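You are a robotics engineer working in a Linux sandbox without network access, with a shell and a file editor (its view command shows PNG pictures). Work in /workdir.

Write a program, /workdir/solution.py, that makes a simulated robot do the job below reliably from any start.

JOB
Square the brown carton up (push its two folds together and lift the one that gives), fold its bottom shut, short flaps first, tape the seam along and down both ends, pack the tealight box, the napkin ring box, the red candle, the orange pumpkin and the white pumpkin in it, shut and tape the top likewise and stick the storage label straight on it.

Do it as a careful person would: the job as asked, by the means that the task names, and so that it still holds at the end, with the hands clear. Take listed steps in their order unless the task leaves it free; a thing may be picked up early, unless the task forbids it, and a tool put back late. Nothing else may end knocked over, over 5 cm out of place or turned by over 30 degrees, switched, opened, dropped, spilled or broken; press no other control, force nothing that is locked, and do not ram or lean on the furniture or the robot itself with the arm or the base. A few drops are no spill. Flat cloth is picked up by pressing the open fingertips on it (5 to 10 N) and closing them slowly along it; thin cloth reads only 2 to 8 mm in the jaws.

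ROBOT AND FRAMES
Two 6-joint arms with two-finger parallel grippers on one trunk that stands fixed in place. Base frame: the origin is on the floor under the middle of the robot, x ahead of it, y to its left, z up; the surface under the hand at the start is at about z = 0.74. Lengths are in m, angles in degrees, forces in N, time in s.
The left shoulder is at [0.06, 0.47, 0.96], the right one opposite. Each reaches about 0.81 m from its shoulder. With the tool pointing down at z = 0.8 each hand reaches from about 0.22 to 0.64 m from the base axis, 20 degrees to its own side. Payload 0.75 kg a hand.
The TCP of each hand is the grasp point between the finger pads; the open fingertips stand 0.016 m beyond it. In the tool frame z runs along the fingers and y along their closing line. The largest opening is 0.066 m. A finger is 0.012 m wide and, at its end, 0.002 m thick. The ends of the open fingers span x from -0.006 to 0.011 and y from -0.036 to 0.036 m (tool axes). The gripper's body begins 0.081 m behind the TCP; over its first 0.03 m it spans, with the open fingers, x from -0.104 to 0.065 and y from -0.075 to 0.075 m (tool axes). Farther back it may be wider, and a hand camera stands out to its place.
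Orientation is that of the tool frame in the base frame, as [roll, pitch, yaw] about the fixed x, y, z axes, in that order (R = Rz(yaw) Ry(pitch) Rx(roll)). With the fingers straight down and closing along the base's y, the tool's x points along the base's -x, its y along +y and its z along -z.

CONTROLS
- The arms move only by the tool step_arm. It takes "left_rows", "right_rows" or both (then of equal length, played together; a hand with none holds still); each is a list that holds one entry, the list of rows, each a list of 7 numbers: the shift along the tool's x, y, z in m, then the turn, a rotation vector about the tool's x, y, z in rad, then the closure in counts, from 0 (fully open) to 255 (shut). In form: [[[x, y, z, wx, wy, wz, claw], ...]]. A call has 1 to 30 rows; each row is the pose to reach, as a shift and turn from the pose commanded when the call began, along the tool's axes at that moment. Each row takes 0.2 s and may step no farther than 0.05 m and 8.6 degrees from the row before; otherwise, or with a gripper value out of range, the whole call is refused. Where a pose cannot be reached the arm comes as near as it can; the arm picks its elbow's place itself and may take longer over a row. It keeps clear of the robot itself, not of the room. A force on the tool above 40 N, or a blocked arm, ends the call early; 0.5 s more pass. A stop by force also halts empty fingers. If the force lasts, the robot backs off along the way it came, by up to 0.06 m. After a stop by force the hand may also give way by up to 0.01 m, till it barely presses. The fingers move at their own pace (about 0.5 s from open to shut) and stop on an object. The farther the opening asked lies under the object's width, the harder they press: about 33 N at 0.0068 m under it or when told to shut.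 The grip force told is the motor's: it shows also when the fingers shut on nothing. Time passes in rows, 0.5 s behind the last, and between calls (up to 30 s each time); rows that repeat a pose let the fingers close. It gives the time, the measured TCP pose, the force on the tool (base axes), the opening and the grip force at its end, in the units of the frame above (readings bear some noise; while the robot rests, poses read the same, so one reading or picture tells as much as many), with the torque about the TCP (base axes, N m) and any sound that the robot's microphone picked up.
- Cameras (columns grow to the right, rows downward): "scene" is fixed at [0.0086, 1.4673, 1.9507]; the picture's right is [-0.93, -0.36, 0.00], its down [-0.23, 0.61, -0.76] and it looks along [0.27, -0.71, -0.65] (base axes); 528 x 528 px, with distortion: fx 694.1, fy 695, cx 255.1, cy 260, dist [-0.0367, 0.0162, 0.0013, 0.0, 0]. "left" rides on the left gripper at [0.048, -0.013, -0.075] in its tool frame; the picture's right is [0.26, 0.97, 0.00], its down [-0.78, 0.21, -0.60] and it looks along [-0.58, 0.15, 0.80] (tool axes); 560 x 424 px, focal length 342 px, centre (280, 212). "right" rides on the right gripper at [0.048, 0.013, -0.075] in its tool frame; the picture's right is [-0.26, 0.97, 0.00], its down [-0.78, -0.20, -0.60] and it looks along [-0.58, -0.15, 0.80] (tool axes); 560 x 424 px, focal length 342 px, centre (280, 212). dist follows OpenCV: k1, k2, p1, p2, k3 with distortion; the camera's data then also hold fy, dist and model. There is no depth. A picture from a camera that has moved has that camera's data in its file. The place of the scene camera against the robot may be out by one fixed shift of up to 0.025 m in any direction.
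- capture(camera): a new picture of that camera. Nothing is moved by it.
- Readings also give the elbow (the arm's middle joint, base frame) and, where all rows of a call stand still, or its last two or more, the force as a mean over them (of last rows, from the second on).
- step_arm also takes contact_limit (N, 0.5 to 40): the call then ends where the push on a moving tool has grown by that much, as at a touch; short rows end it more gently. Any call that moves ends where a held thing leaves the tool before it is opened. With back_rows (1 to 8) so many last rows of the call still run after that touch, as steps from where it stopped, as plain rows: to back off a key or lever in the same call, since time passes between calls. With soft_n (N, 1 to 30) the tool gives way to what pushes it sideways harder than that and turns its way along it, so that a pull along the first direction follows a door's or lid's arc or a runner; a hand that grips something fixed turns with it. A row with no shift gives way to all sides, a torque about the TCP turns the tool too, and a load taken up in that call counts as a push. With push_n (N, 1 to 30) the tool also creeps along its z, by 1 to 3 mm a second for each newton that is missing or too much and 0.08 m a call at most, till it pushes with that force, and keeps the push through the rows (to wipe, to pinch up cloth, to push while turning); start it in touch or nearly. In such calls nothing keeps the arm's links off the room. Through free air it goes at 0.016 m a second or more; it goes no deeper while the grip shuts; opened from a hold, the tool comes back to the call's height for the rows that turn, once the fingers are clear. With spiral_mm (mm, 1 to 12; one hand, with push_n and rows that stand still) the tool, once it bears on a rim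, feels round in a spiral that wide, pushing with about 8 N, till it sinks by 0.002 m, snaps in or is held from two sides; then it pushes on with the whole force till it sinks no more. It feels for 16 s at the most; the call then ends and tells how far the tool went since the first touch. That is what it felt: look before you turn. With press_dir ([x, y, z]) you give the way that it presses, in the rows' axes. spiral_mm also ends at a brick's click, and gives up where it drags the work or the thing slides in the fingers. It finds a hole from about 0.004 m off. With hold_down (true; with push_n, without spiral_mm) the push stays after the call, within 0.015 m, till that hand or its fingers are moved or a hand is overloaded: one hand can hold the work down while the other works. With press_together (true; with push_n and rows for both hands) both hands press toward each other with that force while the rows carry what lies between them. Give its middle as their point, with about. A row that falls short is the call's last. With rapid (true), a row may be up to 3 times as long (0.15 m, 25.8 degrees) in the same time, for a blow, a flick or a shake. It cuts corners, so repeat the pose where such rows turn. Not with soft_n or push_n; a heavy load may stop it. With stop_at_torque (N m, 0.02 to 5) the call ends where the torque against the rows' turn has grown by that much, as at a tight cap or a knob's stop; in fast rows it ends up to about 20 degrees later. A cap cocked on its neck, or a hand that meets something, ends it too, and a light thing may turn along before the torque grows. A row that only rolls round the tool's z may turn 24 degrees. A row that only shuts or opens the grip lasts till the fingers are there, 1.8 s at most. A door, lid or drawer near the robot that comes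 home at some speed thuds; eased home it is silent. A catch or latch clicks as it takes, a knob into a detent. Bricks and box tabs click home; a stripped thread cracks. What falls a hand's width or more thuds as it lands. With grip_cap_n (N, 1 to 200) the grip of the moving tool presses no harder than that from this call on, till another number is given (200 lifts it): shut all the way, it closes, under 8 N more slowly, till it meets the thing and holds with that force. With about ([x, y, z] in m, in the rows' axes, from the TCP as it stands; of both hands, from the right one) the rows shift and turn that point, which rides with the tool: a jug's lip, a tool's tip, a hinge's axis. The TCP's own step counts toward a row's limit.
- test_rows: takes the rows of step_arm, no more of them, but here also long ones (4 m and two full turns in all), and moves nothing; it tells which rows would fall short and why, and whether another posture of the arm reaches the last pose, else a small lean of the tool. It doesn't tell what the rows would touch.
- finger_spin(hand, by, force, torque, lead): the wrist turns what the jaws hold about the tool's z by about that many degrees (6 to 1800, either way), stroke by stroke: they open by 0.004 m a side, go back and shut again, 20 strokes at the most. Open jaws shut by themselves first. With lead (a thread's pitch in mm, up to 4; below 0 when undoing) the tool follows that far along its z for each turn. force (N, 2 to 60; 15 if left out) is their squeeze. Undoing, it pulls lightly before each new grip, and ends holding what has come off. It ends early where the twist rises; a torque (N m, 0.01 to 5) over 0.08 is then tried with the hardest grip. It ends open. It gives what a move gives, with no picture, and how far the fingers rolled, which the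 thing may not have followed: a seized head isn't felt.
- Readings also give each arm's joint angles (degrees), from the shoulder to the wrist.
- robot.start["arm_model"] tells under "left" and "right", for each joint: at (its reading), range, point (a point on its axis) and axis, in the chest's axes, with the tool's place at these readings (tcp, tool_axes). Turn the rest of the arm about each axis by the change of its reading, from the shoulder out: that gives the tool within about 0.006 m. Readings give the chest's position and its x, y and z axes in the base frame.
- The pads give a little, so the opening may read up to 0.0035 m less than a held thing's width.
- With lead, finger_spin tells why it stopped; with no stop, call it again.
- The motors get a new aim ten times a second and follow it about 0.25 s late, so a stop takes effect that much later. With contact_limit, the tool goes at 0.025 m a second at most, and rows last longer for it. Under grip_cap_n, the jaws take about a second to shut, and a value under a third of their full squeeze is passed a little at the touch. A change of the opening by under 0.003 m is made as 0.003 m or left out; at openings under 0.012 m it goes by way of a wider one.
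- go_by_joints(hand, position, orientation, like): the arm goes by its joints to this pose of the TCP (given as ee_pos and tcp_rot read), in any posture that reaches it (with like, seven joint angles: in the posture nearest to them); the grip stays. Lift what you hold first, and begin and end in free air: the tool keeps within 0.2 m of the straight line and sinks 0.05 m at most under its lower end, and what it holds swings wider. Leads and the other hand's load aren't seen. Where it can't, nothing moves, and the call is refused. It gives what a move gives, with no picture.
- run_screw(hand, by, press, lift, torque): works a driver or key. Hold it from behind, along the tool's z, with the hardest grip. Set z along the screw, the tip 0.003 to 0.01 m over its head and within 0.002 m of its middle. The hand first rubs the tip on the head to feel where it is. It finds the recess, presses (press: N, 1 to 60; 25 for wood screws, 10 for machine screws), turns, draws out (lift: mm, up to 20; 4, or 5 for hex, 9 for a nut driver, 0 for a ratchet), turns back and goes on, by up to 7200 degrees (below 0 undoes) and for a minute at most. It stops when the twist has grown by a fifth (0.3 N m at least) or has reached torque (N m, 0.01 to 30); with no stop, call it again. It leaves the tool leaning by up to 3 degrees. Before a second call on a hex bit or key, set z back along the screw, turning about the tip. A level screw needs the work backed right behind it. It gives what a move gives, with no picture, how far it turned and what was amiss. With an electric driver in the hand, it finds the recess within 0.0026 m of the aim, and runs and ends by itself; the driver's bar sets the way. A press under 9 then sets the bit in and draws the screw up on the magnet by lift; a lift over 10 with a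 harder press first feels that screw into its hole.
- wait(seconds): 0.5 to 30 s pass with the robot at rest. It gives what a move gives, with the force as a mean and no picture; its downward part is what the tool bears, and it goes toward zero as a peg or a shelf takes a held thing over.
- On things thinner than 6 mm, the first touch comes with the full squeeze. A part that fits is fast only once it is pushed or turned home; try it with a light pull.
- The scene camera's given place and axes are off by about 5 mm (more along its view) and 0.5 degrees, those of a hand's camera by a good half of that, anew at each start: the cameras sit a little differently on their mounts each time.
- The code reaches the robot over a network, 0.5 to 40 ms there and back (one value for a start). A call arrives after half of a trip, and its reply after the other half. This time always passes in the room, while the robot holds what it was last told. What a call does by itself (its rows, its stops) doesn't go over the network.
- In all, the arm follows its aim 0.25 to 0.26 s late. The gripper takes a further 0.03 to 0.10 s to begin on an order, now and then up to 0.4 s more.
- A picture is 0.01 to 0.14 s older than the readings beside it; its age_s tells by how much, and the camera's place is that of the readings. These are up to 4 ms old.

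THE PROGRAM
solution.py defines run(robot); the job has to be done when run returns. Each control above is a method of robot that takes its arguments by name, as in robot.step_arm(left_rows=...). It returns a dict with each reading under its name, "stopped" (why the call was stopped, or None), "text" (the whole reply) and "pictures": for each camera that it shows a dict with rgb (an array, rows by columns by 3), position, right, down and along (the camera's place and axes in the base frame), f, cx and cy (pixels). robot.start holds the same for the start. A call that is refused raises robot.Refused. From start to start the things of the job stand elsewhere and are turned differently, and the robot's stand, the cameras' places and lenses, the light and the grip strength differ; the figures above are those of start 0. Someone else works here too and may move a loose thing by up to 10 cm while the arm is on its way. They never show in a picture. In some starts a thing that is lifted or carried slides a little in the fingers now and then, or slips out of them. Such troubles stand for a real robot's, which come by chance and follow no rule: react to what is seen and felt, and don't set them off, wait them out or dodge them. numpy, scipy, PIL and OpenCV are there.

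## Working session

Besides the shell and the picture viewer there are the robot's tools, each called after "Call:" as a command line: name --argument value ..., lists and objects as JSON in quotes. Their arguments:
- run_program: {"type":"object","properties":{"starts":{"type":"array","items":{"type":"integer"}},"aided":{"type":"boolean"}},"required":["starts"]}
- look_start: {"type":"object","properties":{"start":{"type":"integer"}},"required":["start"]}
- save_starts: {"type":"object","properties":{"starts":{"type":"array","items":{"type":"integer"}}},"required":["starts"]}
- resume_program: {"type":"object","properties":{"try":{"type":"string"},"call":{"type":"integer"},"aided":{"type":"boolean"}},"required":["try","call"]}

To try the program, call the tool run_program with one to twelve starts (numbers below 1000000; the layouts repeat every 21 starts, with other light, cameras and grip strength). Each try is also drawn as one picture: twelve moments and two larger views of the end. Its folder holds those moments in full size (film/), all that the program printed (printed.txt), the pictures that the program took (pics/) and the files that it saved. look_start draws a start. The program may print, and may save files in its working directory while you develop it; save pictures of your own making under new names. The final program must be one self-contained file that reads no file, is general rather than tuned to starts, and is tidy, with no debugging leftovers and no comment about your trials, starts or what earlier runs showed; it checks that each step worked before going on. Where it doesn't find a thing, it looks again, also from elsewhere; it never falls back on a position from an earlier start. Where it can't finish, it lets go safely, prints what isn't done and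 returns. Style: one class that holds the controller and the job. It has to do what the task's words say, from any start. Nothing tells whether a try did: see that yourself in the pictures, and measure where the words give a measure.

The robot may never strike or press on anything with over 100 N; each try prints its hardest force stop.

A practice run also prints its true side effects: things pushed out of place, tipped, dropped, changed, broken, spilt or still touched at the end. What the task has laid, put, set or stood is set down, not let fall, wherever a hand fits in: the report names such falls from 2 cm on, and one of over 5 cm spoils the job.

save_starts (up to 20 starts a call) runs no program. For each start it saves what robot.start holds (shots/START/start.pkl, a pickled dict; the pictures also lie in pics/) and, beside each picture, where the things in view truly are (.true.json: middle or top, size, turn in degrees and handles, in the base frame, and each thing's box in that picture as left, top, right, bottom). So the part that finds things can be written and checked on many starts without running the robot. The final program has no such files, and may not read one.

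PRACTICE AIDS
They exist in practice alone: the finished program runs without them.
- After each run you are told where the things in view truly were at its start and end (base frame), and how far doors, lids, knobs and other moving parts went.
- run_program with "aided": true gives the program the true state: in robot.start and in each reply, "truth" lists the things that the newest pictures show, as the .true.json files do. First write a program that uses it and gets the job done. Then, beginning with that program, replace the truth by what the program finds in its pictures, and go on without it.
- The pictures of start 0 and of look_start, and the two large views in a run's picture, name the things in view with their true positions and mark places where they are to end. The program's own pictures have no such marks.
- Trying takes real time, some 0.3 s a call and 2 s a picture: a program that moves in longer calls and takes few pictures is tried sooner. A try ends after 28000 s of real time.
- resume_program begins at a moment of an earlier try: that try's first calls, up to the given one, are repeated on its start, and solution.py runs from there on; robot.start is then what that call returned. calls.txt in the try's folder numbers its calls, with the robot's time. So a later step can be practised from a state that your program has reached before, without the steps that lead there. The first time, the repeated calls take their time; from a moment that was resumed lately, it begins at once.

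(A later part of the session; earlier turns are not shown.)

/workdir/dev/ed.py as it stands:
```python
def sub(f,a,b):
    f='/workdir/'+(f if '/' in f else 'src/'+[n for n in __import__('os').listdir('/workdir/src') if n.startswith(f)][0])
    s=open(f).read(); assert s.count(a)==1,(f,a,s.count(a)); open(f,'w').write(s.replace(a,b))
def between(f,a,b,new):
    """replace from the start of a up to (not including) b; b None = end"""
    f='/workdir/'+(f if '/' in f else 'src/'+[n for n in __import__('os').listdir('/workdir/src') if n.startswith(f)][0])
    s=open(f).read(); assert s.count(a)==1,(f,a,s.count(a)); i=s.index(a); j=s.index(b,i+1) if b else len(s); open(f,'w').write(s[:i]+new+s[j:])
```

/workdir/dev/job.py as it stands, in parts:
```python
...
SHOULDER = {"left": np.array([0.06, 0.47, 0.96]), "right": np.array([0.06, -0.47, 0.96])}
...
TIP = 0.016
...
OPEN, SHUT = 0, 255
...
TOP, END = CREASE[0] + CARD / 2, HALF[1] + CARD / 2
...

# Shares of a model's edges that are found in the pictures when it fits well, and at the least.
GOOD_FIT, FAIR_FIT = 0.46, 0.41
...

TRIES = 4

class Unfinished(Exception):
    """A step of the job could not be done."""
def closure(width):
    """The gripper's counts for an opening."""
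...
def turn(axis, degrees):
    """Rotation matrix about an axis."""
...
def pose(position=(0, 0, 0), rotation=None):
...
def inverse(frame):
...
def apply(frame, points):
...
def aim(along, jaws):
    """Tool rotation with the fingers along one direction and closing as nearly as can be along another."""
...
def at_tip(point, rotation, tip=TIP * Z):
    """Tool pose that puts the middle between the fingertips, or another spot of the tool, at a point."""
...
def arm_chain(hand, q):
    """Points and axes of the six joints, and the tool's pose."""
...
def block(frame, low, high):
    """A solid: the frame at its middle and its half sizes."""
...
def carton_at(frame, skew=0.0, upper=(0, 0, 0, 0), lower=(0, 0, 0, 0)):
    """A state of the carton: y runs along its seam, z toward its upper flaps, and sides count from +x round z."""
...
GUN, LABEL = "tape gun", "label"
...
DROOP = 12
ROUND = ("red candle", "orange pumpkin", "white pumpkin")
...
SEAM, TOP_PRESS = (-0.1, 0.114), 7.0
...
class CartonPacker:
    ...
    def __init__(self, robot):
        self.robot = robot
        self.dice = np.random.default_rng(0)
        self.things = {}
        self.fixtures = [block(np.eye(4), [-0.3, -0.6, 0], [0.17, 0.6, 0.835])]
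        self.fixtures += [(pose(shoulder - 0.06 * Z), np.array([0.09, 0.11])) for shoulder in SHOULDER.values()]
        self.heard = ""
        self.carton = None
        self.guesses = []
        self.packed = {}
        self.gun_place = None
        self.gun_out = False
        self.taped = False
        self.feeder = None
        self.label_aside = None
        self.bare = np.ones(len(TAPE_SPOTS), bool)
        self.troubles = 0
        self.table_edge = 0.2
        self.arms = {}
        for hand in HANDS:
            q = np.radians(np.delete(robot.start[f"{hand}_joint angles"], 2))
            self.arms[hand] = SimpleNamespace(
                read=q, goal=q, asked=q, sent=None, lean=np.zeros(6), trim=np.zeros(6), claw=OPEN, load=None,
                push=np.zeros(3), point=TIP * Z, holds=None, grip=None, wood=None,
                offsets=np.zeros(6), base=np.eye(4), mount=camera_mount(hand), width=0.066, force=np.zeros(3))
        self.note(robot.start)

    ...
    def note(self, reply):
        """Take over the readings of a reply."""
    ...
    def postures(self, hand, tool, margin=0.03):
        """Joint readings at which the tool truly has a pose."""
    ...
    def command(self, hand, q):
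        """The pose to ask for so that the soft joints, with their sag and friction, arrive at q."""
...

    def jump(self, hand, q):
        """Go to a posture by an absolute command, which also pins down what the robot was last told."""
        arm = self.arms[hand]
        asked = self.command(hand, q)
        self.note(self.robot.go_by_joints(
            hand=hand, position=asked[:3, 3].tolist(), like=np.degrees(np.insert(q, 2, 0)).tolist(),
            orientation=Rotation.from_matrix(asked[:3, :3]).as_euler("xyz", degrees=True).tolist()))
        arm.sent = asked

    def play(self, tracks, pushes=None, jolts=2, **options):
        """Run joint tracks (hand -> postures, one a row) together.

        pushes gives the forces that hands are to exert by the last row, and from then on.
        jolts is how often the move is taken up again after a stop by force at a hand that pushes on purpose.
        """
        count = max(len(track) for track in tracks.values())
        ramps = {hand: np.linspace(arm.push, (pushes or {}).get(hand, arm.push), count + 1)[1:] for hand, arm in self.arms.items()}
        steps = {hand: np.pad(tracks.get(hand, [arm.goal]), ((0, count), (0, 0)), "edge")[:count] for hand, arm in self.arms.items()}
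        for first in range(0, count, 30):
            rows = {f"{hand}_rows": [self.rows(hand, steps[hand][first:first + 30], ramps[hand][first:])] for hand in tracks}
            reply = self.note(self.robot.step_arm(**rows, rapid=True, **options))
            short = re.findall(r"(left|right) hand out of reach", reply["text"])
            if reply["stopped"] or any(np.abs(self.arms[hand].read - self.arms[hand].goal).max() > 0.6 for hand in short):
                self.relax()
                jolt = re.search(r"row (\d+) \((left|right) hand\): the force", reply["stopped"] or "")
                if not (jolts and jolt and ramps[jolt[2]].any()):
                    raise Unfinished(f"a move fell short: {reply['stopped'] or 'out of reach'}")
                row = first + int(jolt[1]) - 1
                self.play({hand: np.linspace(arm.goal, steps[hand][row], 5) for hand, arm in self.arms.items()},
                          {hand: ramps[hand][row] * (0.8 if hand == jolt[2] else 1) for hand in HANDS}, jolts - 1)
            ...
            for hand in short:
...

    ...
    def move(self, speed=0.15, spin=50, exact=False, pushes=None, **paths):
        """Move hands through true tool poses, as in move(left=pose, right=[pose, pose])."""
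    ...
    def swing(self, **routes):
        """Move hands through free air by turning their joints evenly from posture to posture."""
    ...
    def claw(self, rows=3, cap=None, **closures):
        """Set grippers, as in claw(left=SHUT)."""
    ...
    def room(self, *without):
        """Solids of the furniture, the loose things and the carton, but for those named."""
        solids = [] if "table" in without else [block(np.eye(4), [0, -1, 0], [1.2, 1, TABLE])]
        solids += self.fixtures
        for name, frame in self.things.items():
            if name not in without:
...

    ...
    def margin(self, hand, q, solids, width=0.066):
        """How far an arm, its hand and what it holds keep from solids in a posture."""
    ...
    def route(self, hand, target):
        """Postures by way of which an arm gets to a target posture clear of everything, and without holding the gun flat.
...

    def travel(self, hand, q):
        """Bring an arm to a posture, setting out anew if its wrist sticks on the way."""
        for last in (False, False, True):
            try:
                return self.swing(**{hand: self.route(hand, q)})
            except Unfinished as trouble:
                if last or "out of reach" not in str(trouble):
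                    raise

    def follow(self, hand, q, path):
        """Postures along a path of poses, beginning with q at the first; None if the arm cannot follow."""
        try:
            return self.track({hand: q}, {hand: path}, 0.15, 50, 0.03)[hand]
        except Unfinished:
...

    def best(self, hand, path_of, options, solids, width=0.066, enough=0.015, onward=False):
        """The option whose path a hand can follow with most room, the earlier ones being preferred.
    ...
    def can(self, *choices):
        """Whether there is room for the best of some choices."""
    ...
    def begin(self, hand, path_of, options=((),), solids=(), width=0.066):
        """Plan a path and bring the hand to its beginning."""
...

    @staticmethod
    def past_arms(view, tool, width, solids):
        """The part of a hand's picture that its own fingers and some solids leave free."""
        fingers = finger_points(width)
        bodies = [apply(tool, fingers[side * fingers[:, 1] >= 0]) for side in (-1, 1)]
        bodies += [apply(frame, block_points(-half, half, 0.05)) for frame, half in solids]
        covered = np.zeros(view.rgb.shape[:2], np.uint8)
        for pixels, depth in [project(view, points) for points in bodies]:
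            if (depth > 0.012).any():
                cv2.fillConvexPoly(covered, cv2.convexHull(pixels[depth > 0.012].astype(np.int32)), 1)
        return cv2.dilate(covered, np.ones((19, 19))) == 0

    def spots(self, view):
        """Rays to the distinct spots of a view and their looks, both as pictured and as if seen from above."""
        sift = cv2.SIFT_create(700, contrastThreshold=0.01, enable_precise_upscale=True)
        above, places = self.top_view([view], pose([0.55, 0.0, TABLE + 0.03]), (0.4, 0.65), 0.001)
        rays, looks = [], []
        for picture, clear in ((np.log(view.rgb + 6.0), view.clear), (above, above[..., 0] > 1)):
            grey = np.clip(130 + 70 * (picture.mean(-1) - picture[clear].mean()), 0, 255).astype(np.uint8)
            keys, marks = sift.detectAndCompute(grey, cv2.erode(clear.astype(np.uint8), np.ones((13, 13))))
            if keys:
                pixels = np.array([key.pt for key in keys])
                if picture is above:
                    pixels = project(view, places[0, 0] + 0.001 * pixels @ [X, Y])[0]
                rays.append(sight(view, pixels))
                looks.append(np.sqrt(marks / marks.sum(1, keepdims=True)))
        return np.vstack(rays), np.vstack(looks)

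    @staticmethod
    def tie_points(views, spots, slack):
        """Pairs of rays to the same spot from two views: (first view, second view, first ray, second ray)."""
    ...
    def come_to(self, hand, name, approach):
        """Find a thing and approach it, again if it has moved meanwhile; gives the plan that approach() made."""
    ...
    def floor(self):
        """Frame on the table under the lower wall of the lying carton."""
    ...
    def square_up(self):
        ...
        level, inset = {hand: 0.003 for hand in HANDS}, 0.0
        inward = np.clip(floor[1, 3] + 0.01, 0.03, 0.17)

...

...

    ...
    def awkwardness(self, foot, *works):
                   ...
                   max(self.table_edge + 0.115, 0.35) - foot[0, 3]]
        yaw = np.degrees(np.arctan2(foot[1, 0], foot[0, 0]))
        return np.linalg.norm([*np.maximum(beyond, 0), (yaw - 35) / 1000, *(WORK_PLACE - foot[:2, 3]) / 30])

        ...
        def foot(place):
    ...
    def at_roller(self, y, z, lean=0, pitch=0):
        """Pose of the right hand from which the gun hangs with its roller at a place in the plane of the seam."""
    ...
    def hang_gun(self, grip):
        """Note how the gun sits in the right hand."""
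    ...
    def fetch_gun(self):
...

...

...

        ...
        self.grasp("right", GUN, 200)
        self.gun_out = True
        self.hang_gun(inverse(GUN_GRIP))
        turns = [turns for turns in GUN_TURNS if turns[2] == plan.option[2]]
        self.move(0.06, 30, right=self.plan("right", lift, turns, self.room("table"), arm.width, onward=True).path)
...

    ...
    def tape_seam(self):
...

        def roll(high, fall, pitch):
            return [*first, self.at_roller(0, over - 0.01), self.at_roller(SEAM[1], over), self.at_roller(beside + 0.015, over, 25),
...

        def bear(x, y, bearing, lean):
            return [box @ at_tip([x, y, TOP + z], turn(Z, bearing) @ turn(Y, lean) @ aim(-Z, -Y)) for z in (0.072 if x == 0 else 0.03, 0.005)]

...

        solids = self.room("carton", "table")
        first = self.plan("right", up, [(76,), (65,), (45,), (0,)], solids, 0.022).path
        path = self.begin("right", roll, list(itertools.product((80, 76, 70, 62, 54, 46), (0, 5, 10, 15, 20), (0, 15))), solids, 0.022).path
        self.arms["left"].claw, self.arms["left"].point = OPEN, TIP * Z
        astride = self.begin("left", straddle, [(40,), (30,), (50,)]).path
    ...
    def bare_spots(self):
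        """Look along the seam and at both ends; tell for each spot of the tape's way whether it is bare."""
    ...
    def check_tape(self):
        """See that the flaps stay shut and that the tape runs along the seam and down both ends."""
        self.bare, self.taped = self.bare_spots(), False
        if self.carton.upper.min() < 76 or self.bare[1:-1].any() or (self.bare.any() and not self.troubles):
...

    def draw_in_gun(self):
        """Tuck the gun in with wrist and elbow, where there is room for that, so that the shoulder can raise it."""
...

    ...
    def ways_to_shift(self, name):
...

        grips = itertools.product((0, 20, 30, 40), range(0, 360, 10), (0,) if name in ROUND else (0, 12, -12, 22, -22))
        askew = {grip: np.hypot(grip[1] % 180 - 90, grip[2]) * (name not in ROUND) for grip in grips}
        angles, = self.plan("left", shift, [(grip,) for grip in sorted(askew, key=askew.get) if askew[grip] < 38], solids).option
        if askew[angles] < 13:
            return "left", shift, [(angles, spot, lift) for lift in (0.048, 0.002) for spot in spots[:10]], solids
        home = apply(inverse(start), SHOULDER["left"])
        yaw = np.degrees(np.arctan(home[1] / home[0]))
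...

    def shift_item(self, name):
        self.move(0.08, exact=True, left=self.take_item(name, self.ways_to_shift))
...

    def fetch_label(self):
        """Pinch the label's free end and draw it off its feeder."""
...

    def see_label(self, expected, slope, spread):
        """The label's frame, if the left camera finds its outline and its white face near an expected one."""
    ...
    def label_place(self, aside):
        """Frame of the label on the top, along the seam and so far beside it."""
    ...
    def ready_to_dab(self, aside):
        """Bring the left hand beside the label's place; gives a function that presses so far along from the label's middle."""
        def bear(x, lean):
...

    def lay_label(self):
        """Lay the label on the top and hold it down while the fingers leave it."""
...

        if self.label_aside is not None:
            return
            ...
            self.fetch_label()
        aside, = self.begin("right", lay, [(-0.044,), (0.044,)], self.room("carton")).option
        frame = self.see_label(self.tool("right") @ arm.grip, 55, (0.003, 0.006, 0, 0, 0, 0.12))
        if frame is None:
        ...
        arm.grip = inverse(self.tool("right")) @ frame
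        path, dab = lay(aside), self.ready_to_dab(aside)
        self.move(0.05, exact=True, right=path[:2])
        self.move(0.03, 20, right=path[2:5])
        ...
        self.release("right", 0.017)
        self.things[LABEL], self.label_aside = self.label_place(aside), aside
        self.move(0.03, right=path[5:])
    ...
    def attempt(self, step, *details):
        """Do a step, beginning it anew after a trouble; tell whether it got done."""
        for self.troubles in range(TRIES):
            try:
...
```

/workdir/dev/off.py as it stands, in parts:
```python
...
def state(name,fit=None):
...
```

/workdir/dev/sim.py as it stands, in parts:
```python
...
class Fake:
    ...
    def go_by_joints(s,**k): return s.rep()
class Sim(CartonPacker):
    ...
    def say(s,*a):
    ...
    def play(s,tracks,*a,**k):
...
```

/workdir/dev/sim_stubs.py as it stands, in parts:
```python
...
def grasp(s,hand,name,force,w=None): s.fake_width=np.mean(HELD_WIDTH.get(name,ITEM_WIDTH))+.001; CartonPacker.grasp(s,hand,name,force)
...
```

```bash
cd /workdir/dev; python - <<'E'
from ed import *
# A
between('10','    def jump(self, hand, q):','    def play(self','''    def jump(self, hand, q):
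        """Go to a posture by an absolute command, which also pins down what the robot was last told.

        Close to the robot's body that is refused: the arm then stays where it is, and its command is only estimated.
        """
        arm = self.arms[hand]
        arm.sent, arm.pinned = self.command(hand, q), True
        try:
            self.note(self.robot.go_by_joints(
                hand=hand, position=arm.sent[:3, 3].tolist(), like=np.degrees(np.insert(q, 2, 0)).tolist(),
                orientation=Rotation.from_matrix(arm.sent[:3, :3]).as_euler("xyz", degrees=True).tolist()))
        except self.robot.Refused:
            arm.goal = arm.read
            arm.sent, arm.pinned = self.command(hand, arm.read), False

''')
sub('10','read=q, goal=q, asked=q, sent=None, lean','read=q, goal=q, asked=q, sent=None, pinned=True, lean')
sub('10','''            short = re.findall(r"(left|right) hand out of reach", reply["text"])
''','''            short = re.findall(r"(left|right) hand out of reach", reply["text"])
            self.berth += 0.01 * ("meet the robot's body" in reply["text"])
''')
sub('10','''        self.fixtures = [block(np.eye(4), [-0.3, -0.6, 0], [0.17, 0.6, 0.835])]
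        self.fixtures += [(pose''','''        self.berth = 0.0
        self.fixtures = [(pose''')
sub('15','''        solids += self.fixtures
''','''        solids += [block(np.eye(4), [-0.3, -0.6, 0], [0.17 + self.berth, 0.6, 0.835 + self.berth]), *self.fixtures]
''')
between('15','    def travel(self, hand, q):','    def follow(','''    def travel(self, hand, q):
        """Bring an arm to a posture, setting out anew if its wrist sticks on the way."""
        for last in (False, False, True):
            try:
                self.swing(**{hand: self.route(hand, q)})
                break
            except Unfinished as trouble:
                if last or "out of reach" not in str(trouble):
                    raise
        if not self.arms[hand].pinned:
            self.jump(hand, q)

''')
sub('90','''        for self.troubles in range(TRIES):''','''        self.berth = 0.0
        for self.troubles in range(TRIES):''')
sub('00','TRIES = 4','TRIES = 8')
# B
sub('60','''(0,) if name in ROUND else (0, 12, -12, 22, -22))''','''(0,) if name in ROUND else (0, 12, -12, 22, -22, 26, -26))''')
sub('60','if askew[grip] < 38]','if askew[grip] < 40]')
between('60','        home = apply(inverse(start), SHOULDER["left"])','    def shift_item','''        home = apply(inverse(start @ pose(rotation=turn(Z, angles[1] + 90))), SHOULDER["left"])
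        yaw = np.degrees(np.arctan(home[1] / home[0]))
        return "left", shift, [(angles, start[:3, 3], 0.001, share * yaw) for share in (1, 0.7, 0.4, 0.1)], solids

''')
sub('40','inward = np.clip(floor[1, 3] + 0.01, 0.03, 0.17)','inward = np.interp(floor[1, 3], [0.02, 0.16, 0.22, 0.35], [0.03, 0.17, 0.17, 0.3])')
E
grep -n "jump(" ../src/*.py; cat sim.py | head -120
```

```text
../src/10_ctrl.py:291:    def jump(self, hand, q):
../src/10_ctrl.py:330:                self.jump(hand, self.arms[hand].goal)
../src/10_ctrl.py:346:            self.jump(hand, arm.read)
../src/15_plan.py:105:            self.jump(hand, q)
../src/20_calib.py:113:            self.jump(hand, np.radians(SURVEY[0]))
"""kinematic run of job steps with ideal perception: sim.py [-v] layouts... ; STEPS env = comma list"""
import sys,os,io,contextlib,traceback; sys.path.insert(0,'/workdir/dev')
from views import *
import warnings; warnings.simplefilter('ignore')
class Fake:
    class Refused(Exception): pass
    def __init__(s): s.start=pickle.load(open('/workdir/shots/5/start.pkl','rb')); s.t=0; s.n=0
    def rep(s):
        s.n+=1; d=dict(time=s.t,stopped=None,text='heard: rip snap')
        for k,a in s.J.arms.items():
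            T=arm_chain(k,a.goal)[2]
            d.update({k+'_ee_pos':T[:3,3],k+'_tcp_rot':Rotation.from_matrix(T[:3,:3]).as_euler('xyz',degrees=True),k+'_joint angles':np.degrees(np.insert(a.goal,2,0)),k+'_width':max(0.066*(1-a.claw/255),getattr(s.J,'fake_width',0) if a.claw==255 else 0),k+'_force':np.zeros(3),k+'_finger_force':0})
        return d
    def step_arm(s,**k):
        for n,r in k.items():
            if n.endswith('_rows') and n!='back_rows':
                r=np.array(r[0]); P=[np.eye(4)]+[small_motion(x[:3],x[3:6]) for x in r]; m=len(r)
                g=np.array([gap(a,b) for a,b in zip(P,P[1:])]).max(0)
                assert g[0]<.15 and g[1]<25.8,g
        s.t+=0.2*m+.5; return s.rep()
    def wait(s,seconds): s.t+=seconds; return s.rep()
    def go_by_joints(s,**k): return s.rep()
class Sim(CartonPacker):
    def __init__(s,L):
        R=Fake(); R.J=s; super().__init__(R); s.worst={}; s.verbose=os.environ.get("Q")
        for h in HANDS: s.jump(h,np.radians(SURVEY[0]))
        s.table_edge=L['edge']; s.carton=lying_carton(L['flat'],2); s.things={k:L[k] for k in SHAPES if k in L}
        s.fixtures.append(block(s.things[LABEL], [-0.034, -0.061, -0.075], [0.086, 0.061, 0])); s.gun_home=L[GUN]
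    def say(s,*a):
        print(*[round(float(x),3) if isinstance(x,(float,np.floating)) else x for x in a])
        if a[0]=='plan' and a[4]<4 and a[2] not in('roll','up'): s.worst[a[2]]=min(a[4],s.worst.get(a[2],99))
        if a[0]=='work place' and len(a[5])>1: s.worst[a[5]]='%.0f,%.0f,%d'%(a[1]*100,a[2]*100,a[3])
        if a[0]=='plan' and a[2] in('roll','up'): s.worst[a[2]]=s.worst.get(a[2],'')+' '+','.join(str(x) for x in a[3])
        if a[0]=='tuck': s.worst['tuck']=s.worst.get('tuck','')+' %.0f'%a[2]
        if a[0]=='gain' and a[2]>.015: s.worst['g']=s.worst.get('g','')+' %s%.0f'%(a[1][0],a[2]*1e3)
    def st(s,*a): pass
    def see_carton(s,hands=HANDS,**k):
        for h,b in zip(hands,(-35,25)): s.aim_camera(h,s.carton.frame[:3,3]+.02*Z,b,50,.37)
        return []
    def look(s,h): return None
    def play(s,tracks,*a,**k):
        super().play(tracks,*a,**k)
        if s.arms['right'].holds==GUN and 'right' in tracks:
            for q in tracks['right']:
                T=s.tool_at('right',q)
                if apply(T,s.arms['right'].point)[2]>.8 and abs(T[2,2])>.4: s.worst['twist']=max(s.worst.get('twist',0),round(float(abs(T[2,2])),2))
        m=s.margin('left',s.arms['left'].goal,s.arm_solids('right'),s.arms['left'].width)
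        if m<.004: print('ARMS',round(m*1e3)); s.worst['arms_'+s.step]=min(round(m*1e3),s.worst.get('arms_'+s.step,99))
exec(open('/workdir/dev/sim_stubs.py').read())
def layout(n):
    f=f'/workdir/dev/cal/layout{n}.pkl'
    if not os.path.exists(f):
        J,V,T=cal([r for r in RUNS if r.endswith(f'start{n}')][0]); L={k:true_frame(T,k) for k in [GUN,LABEL,*ITEMS]+['flat']}; L[GUN]=L[GUN]@pose(-.006*X); L['edge']=J.find_table_edge(V); pickle.dump(L,open(f,'wb'))
    return pickle.load(open(f,'rb'))
def one(n):
    out=io.StringIO(); t=time.time(); J=Sim(layout(n)); res='ok'
    with contextlib.redirect_stdout(out):
        try:
            for J.step in os.environ.get('STEPS',ALL).split(';'): print('##',J.step); eval('J.'+J.step+('' if '(' in J.step else '()'))
        except Unfinished as e: res=f'FAIL {J.step}: {e}'; res+=' @'+' '.join(f'{f.name}:{f.lineno}' for f in traceback.extract_tb(e.__traceback__)[2:5])
    return (out.getvalue() if '-v' in sys.argv else '')+f'{n} {res} t={J.robot.t:.0f} calls={J.robot.n} cpu={time.time()-t:.0f} {J.worst}'
if __name__=='__main__':
    from multiprocessing import Pool
    for r in Pool(2).imap(one,[int(a) for a in sys.argv[1:] if a[0]!='-'] or [int(r.split('start')[1]) for r in RUNS]): print(r)
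```

```bash
cd /workdir/dev; python - <<'E'
from ed import *
between('60','        grips = itertools.product((0, 20, 30, 40), range(0, 360, 10)','    def shift_item','''        def askew(angles):
            return np.hypot(angles[1] % 180 - 90, angles[2]) * (name not in ROUND)

        def turned(angles, share):
            home = apply(inverse(start @ pose(rotation=turn(Z, angles[1] + 90))), SHOULDER["left"])
            return angles, start[:3, 3], 0.001, share * np.degrees(np.arctan(home[1] / home[0]))

        grips = itertools.product((0, 20, 30, 40), range(0, 360, 10), (0,) if name in ROUND else (0, 12, -12, 22, -22, 26, -26))
        grips = sorted((grip for grip in grips if askew(grip) < 40), key=askew)
        square = self.best("left", shift, [(grip,) for grip in grips if askew(grip) < 13], solids)
        if square and square.room > -0.008:
            return "left", shift, [(*square.option, spot, lift) for lift in (0.048, 0.002) for spot in spots[:10]], solids
        return "left", shift, [turned(grip, share) for shares in ((0.85, 0.5), (0.2,)) for grip in grips for share in shares], solids

''')
# C label
between('70','    def fetch_label(self):','    def see_label','''    @staticmethod
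    def label_grip(yaw):
        """The label's frame in the hand that has pinched its end."""
        return inverse(at_tip([-0.043, 0, 0], turn(Y, -DROOP) @ turn(Z, yaw) @ aim(X, Z)))

    def fetch_label(self):
        """Pinch the label's free end and peel it off its feeder."""
        arm = self.arms["right"]

        def peel(yaw, pitch):
            rotation = turn(Y, pitch) @ turn(Z, yaw) @ aim(X, Z)
            return [self.things[LABEL] @ at_tip([x, 0, z], rotation)
                    for x, z in ((-0.1, 0.03), (-0.07, 0), (-0.044, -0.003), (-0.045, 0.004), (-0.055, 0.015), (-0.1, 0.13))]

        arm.claw, arm.point = OPEN, TIP * Z
        yaws = [yaw for yaw in (0, -12, 12, -22, 22, -30, 30) if self.can(*self.ways_to_lay(self.label_grip(yaw + 5)))]
        options = list(itertools.product(yaws, (35, 40, 45, 50, 56)))
        plan = self.come_to("right", LABEL, lambda: self.begin("right", peel, options, self.room(LABEL), 0.022))
        self.feeder = self.things[LABEL]
        self.claw(right=closure(0.022))
        for tool in plan.path[1:3]:
            self.move(0.04, exact=True, right=tool)
        self.claw(4, 200, right=SHUT)
        self.say("nip", arm.width)
        self.move(0.02, right=plan.path[3])
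        self.grasp("right", LABEL, 200)
        arm.grip = self.label_grip(plan.option[0])
        self.move(0.04, right=plan.path[4:])

''')
between('70','    def lay_label(self):','        if self.label_aside is not None:','''    def ways_to_lay(self, grip):
        """The choices for laying the label, held with a grip, on one half of the top."""
        def lay(aside):
            return [self.label_place(aside) @ at_tip([x, 0, z], turn(Y, pitch + DROOP), -0.043 * X) @ inverse(grip) for x, z, pitch in (
                (-0.028, 0.11, 20), (-0.028, 0.07, 20), (-0.031, 0.05, 25), (-0.036, 0.025, 38), (-0.038, 0.012, 47),
                (-0.08, 0.012, 47), (-0.095, 0.06, 56))]

        return "right", lay, [(-0.044,), (0.044,)], self.room("carton")

    def lay_label(self):
        """Lay the label on the top and hold it down while the fingers leave it."""
''')
sub('70','''        aside, = self.begin("right", lay, [(-0.044,), (0.044,)], self.room("carton")).option
''','''        self.begin(*self.ways_to_lay(arm.grip))
''')
sub('70','''        path, dab = lay(aside), self.ready_to_dab(aside)
''','''        plan = self.plan(*self.ways_to_lay(arm.grip), onward=True)
        path, dab = plan.path, self.ready_to_dab(*plan.option)
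''')
sub('70','''self.things[LABEL], self.label_aside = self.label_place(aside), aside''','''self.things[LABEL], self.label_aside = self.label_place(*plan.option), plan.option[0]''')
# D
sub('40','''        yaw = np.degrees(np.arctan2(foot[1, 0], foot[0, 0]))
        return np.linalg.norm([*np.maximum(beyond, 0)''','''        if "taping" in works and self.packed and self.weak_grip:
            beyond.append(0.215 - apply(foot, LOW_RAIL)[0])
        yaw = np.degrees(np.arctan2(foot[1, 0], foot[0, 0]))
        return np.linalg.norm([*np.maximum(beyond, 0)''')
sub('00','''# Shares of a model''','''# A weak grip must hold the gun nearly level at the last wall; the hand's rail then hangs here, and has to clear the trunk.
WEAK_GRIP, LOW_RAIL = 26, (-0.09, 0.307, 0)

# Shares of a model''')
sub('10','''        self.taped = False
''','''        self.weak_grip = False
        self.taped = False
        self.passes = 0
''')
sub('50','''        self.gun_out = True
        self.hang_gun(inv''','''        self.gun_out = True
        self.weak_grip |= self.reply["right_finger_force"] < WEAK_GRIP
        self.hang_gun(inv''')
sub('50','''list(itertools.product((80, 76, 70, 62, 54, 46), (0, 5, 10, 15, 20), (0, 15))), solids, 0.022).path''','''leans, solids, 0.022).path''')
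sub('50','''        solids = self.room("carton", "table")
        first =''','''        solids = self.room("carton", "table")
        leans = [(low, rise, pitch) for low, rise, pitch in itertools.product((90, 85, 80, 75, 70, 65, 60, 52, 44), (0, 10, 20), (0, 15, 22))
                 if self.weak_grip and low + rise <= 90 or low <= 80 and low + rise <= 85 and pitch < 20]
        first =''')
between('50','        def roll(high, fall, pitch):','        def bear(','''        def roll(low, rise, pitch):
            return [*first, self.at_roller(0, over - 0.01), self.at_roller(SEAM[1], over), self.at_roller(beside + 0.015, over, 25),
                    self.at_roller(beside + 0.012, TOP, low + rise, pitch),
                    self.at_roller(beside, 0.043, low + 0.8 * rise, pitch), self.at_roller(beside, 0.012, low, pitch)]

''')
between('50','        self.bare, self.taped = self.bare_spots(), False','    def draw_in_gun','''        self.bare, self.taped, self.passes = self.bare_spots(), False, self.passes + 1
        self.weak_grip |= self.bare[-1]
        if self.carton.upper.min() < 76 or self.bare[1:-1].any() or (self.bare.any() and self.passes < 3):
            raise Unfinished("the tape does not cover the seam and both ends")
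        self.bare[:], self.passes = True, 0

''')
E
python build.py; cat >> sim_stubs.py <<'E'
_rep=Fake.rep
def rep(s): d=_rep(s); d['right_finger_force']=float(os.environ.get('GRIP',33)); return d
Fake.rep=rep
E
sed -i "s/s.worst\[a\[2\]\]=s.worst.get(a\[2\],'')+' '+','.join(str(x) for x in a\[3\])/s.worst[a[2]]=s.worst.get(a[2],'')+' '+','.join(str(x) for x in a[3])+':%d'%a[4]/" sim.py
time GRIP=21 STEPS=work timeout 560 python sim.py 5 0 2 4 7 8 9 13 2>&1 | tail -30
```

```text
5 ok t=926 calls=475 cpu=76 {'ft': '44,-9,29', 'arms_work': 3, 'twist': 0.43, 'up': ' 76:50 76:50', 'roll': ' 90,0,0:17 70,0,22:18', 'tuck': ' 61 58', 'pft': '38,-3,38', 'lower': -1, 'g': ' f84 t86'}
0 ok t=908 calls=465 cpu=80 {'ft': '42,-4,32', 'arms_work': 3, 'lift': 2, 'up': ' 76:50 76:32', 'roll': ' 90,0,0:16 70,0,22:18', 'tuck': ' 61 60', 'lay': 2, 'pft': '38,-3,38', 'lower': -1, 'g': ' f43 t66', 'twist': 0.42}
2 ok t=1158 calls=535 cpu=72 {'ft': '44,-9,29', 'arms_work': 3, 'twist': 0.43, 'up': ' 76:50 76:46 76:46 76:46 76:46 76:46 76:46 76:46 76:46', 'roll': ' 90,0,0:16 80,0,15:15 80,0,15:15 80,0,15:15 80,0,15:15 80,0,15:15 80,0,15:15 80,0,15:15 80,0,15:15', 'tuck': ' 58', 'pft': '40,-2,37', 'lower': -1, 'g': ' p24 p24 f71', 'clamp': -3, 'T': '|left hand has no reach for its straddle|left hand has no reach for its straddle|left hand has no reach for its straddle|left hand has no reach for its straddle|left hand has no reach for its straddle|left hand has no reach for its straddle|left hand has no reach for its straddle|left hand has no reach for its straddle'}
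4 ok t=898 calls=464 cpu=65 {'ft': '44,-8,30', 'arms_work': 3, 'up': ' 76:50 76:37', 'roll': ' 90,0,0:16 70,0,22:18', 'tuck': ' 62 57', 'twist': 0.42, 'pft': '36,-4,38', 'lower': -8, 'g': ' f97 t101'}
7 ok t=935 calls=479 cpu=66 {'ft': '44,-9,29', 'arms_work': 3, 'twist': 0.43, 'up': ' 76:50 76:50', 'roll': ' 90,0,0:17 70,0,22:18', 'tuck': ' 61 58', 'pft': '38,-3,38', 'lower': -1, 'g': ' f84 t86'}
8 ok t=929 calls=477 cpu=80 {'slide': -1, 'ft': '44,-9,29', 'arms_work': 3, 'twist': 0.43, 'up': ' 76:50 76:50', 'roll': ' 90,0,0:16 70,0,22:18', 'tuck': ' 61 57', 'pft': '36,-5,36', 'lower': -1, 'g': ' f92 t94'}
9 ok t=948 calls=482 cpu=66 {'ft': '44,-9,29', 'arms_work': 3, 'twist': 0.43, 'up': ' 76:50 76:50', 'roll': ' 90,0,0:17 70,0,22:18', 'tuck': ' 61 58', 'pft': '38,-3,38', 'lower': -1, 'g': ' f84 t86'}
13 ok t=926 calls=471 cpu=70 {'ft': '44,-8,30', 'arms_work': 3, 'twist': 0.43, 'up': ' 76:50 76:32', 'roll': ' 90,0,0:16 70,0,22:18', 'tuck': ' 62 57', 'pft': '36,-4,38', 'lower': -1, 'g': ' f92 t101'}
real	4m58.284s
user	9m32.466s
sys	0m0.148s
```

```bash
cd /workdir/dev; cat > x_t.py <<'E'
from off import *
J=state('098_start4/fold_long_flaps2')
J.things.pop(GUN); a=J.arms['right']; a.holds=GUN; J.hang_gun(inverse(GUN_GRIP))
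beside=END+ROLLER_RADIUS; S=J.room('carton','table')
for yaw in (22,29,36):
  print('yaw',yaw)
  for y in (-.03,-.05,-.07,-.09):
    row=[]
    for x in (.38,.40,.42,.44,.46):
        J.carton=carton_at(pose([x,y,TABLE+TOP],turn(Z,yaw)))
        out='--'
        for low,p in itertools.product((90,85,80,75,70,65),(15,22,30)):
            Q=[q for q in J.postures('right',J.at_roller(beside,.012,low,p)) if q[4]<0]
            if Q and J.postures('right',J.at_roller(beside+.012,TOP,low,p)) and J.margin('right',Q[0],S,.022)>.011:
                out='%d/%d r%.0f'%(low,p,1e3*np.linalg.norm(arm_chain('right',Q[0])[0][3]-SHOULDER['right'])); break
        row.append(out.ljust(11))
    print(y,*row)
E
python x_t.py
```

```text
yaw 22
-0.03 --          --          --          --          --         
-0.05 --          --          --          --          --         
-0.07 --          --          --          --          --         
-0.09 70/15 r582  75/15 r589  70/15 r586  65/15 r584  --         
yaw 29
-0.03 --          --          --          --          --         
-0.05 65/15 r580  70/15 r587  70/15 r588  65/15 r586  --         
-0.07 70/22 r576  75/22 r581  75/22 r583  85/15 r581  85/15 r584 
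-0.09 75/30 r572  75/22 r561  75/22 r563  85/15 r562  90/22 r572 
yaw 36
-0.03 70/22 r579  70/22 r580  75/22 r584  75/22 r586  75/15 r577 
-0.05 75/30 r576  70/22 r560  75/22 r564  75/22 r566  80/22 r570 
-0.07 75/30 r557  75/30 r558  75/22 r544  75/22 r547  80/22 r550 
-0.09 75/30 r537  75/30 r538  75/22 r524  80/30 r542  85/30 r544 
```

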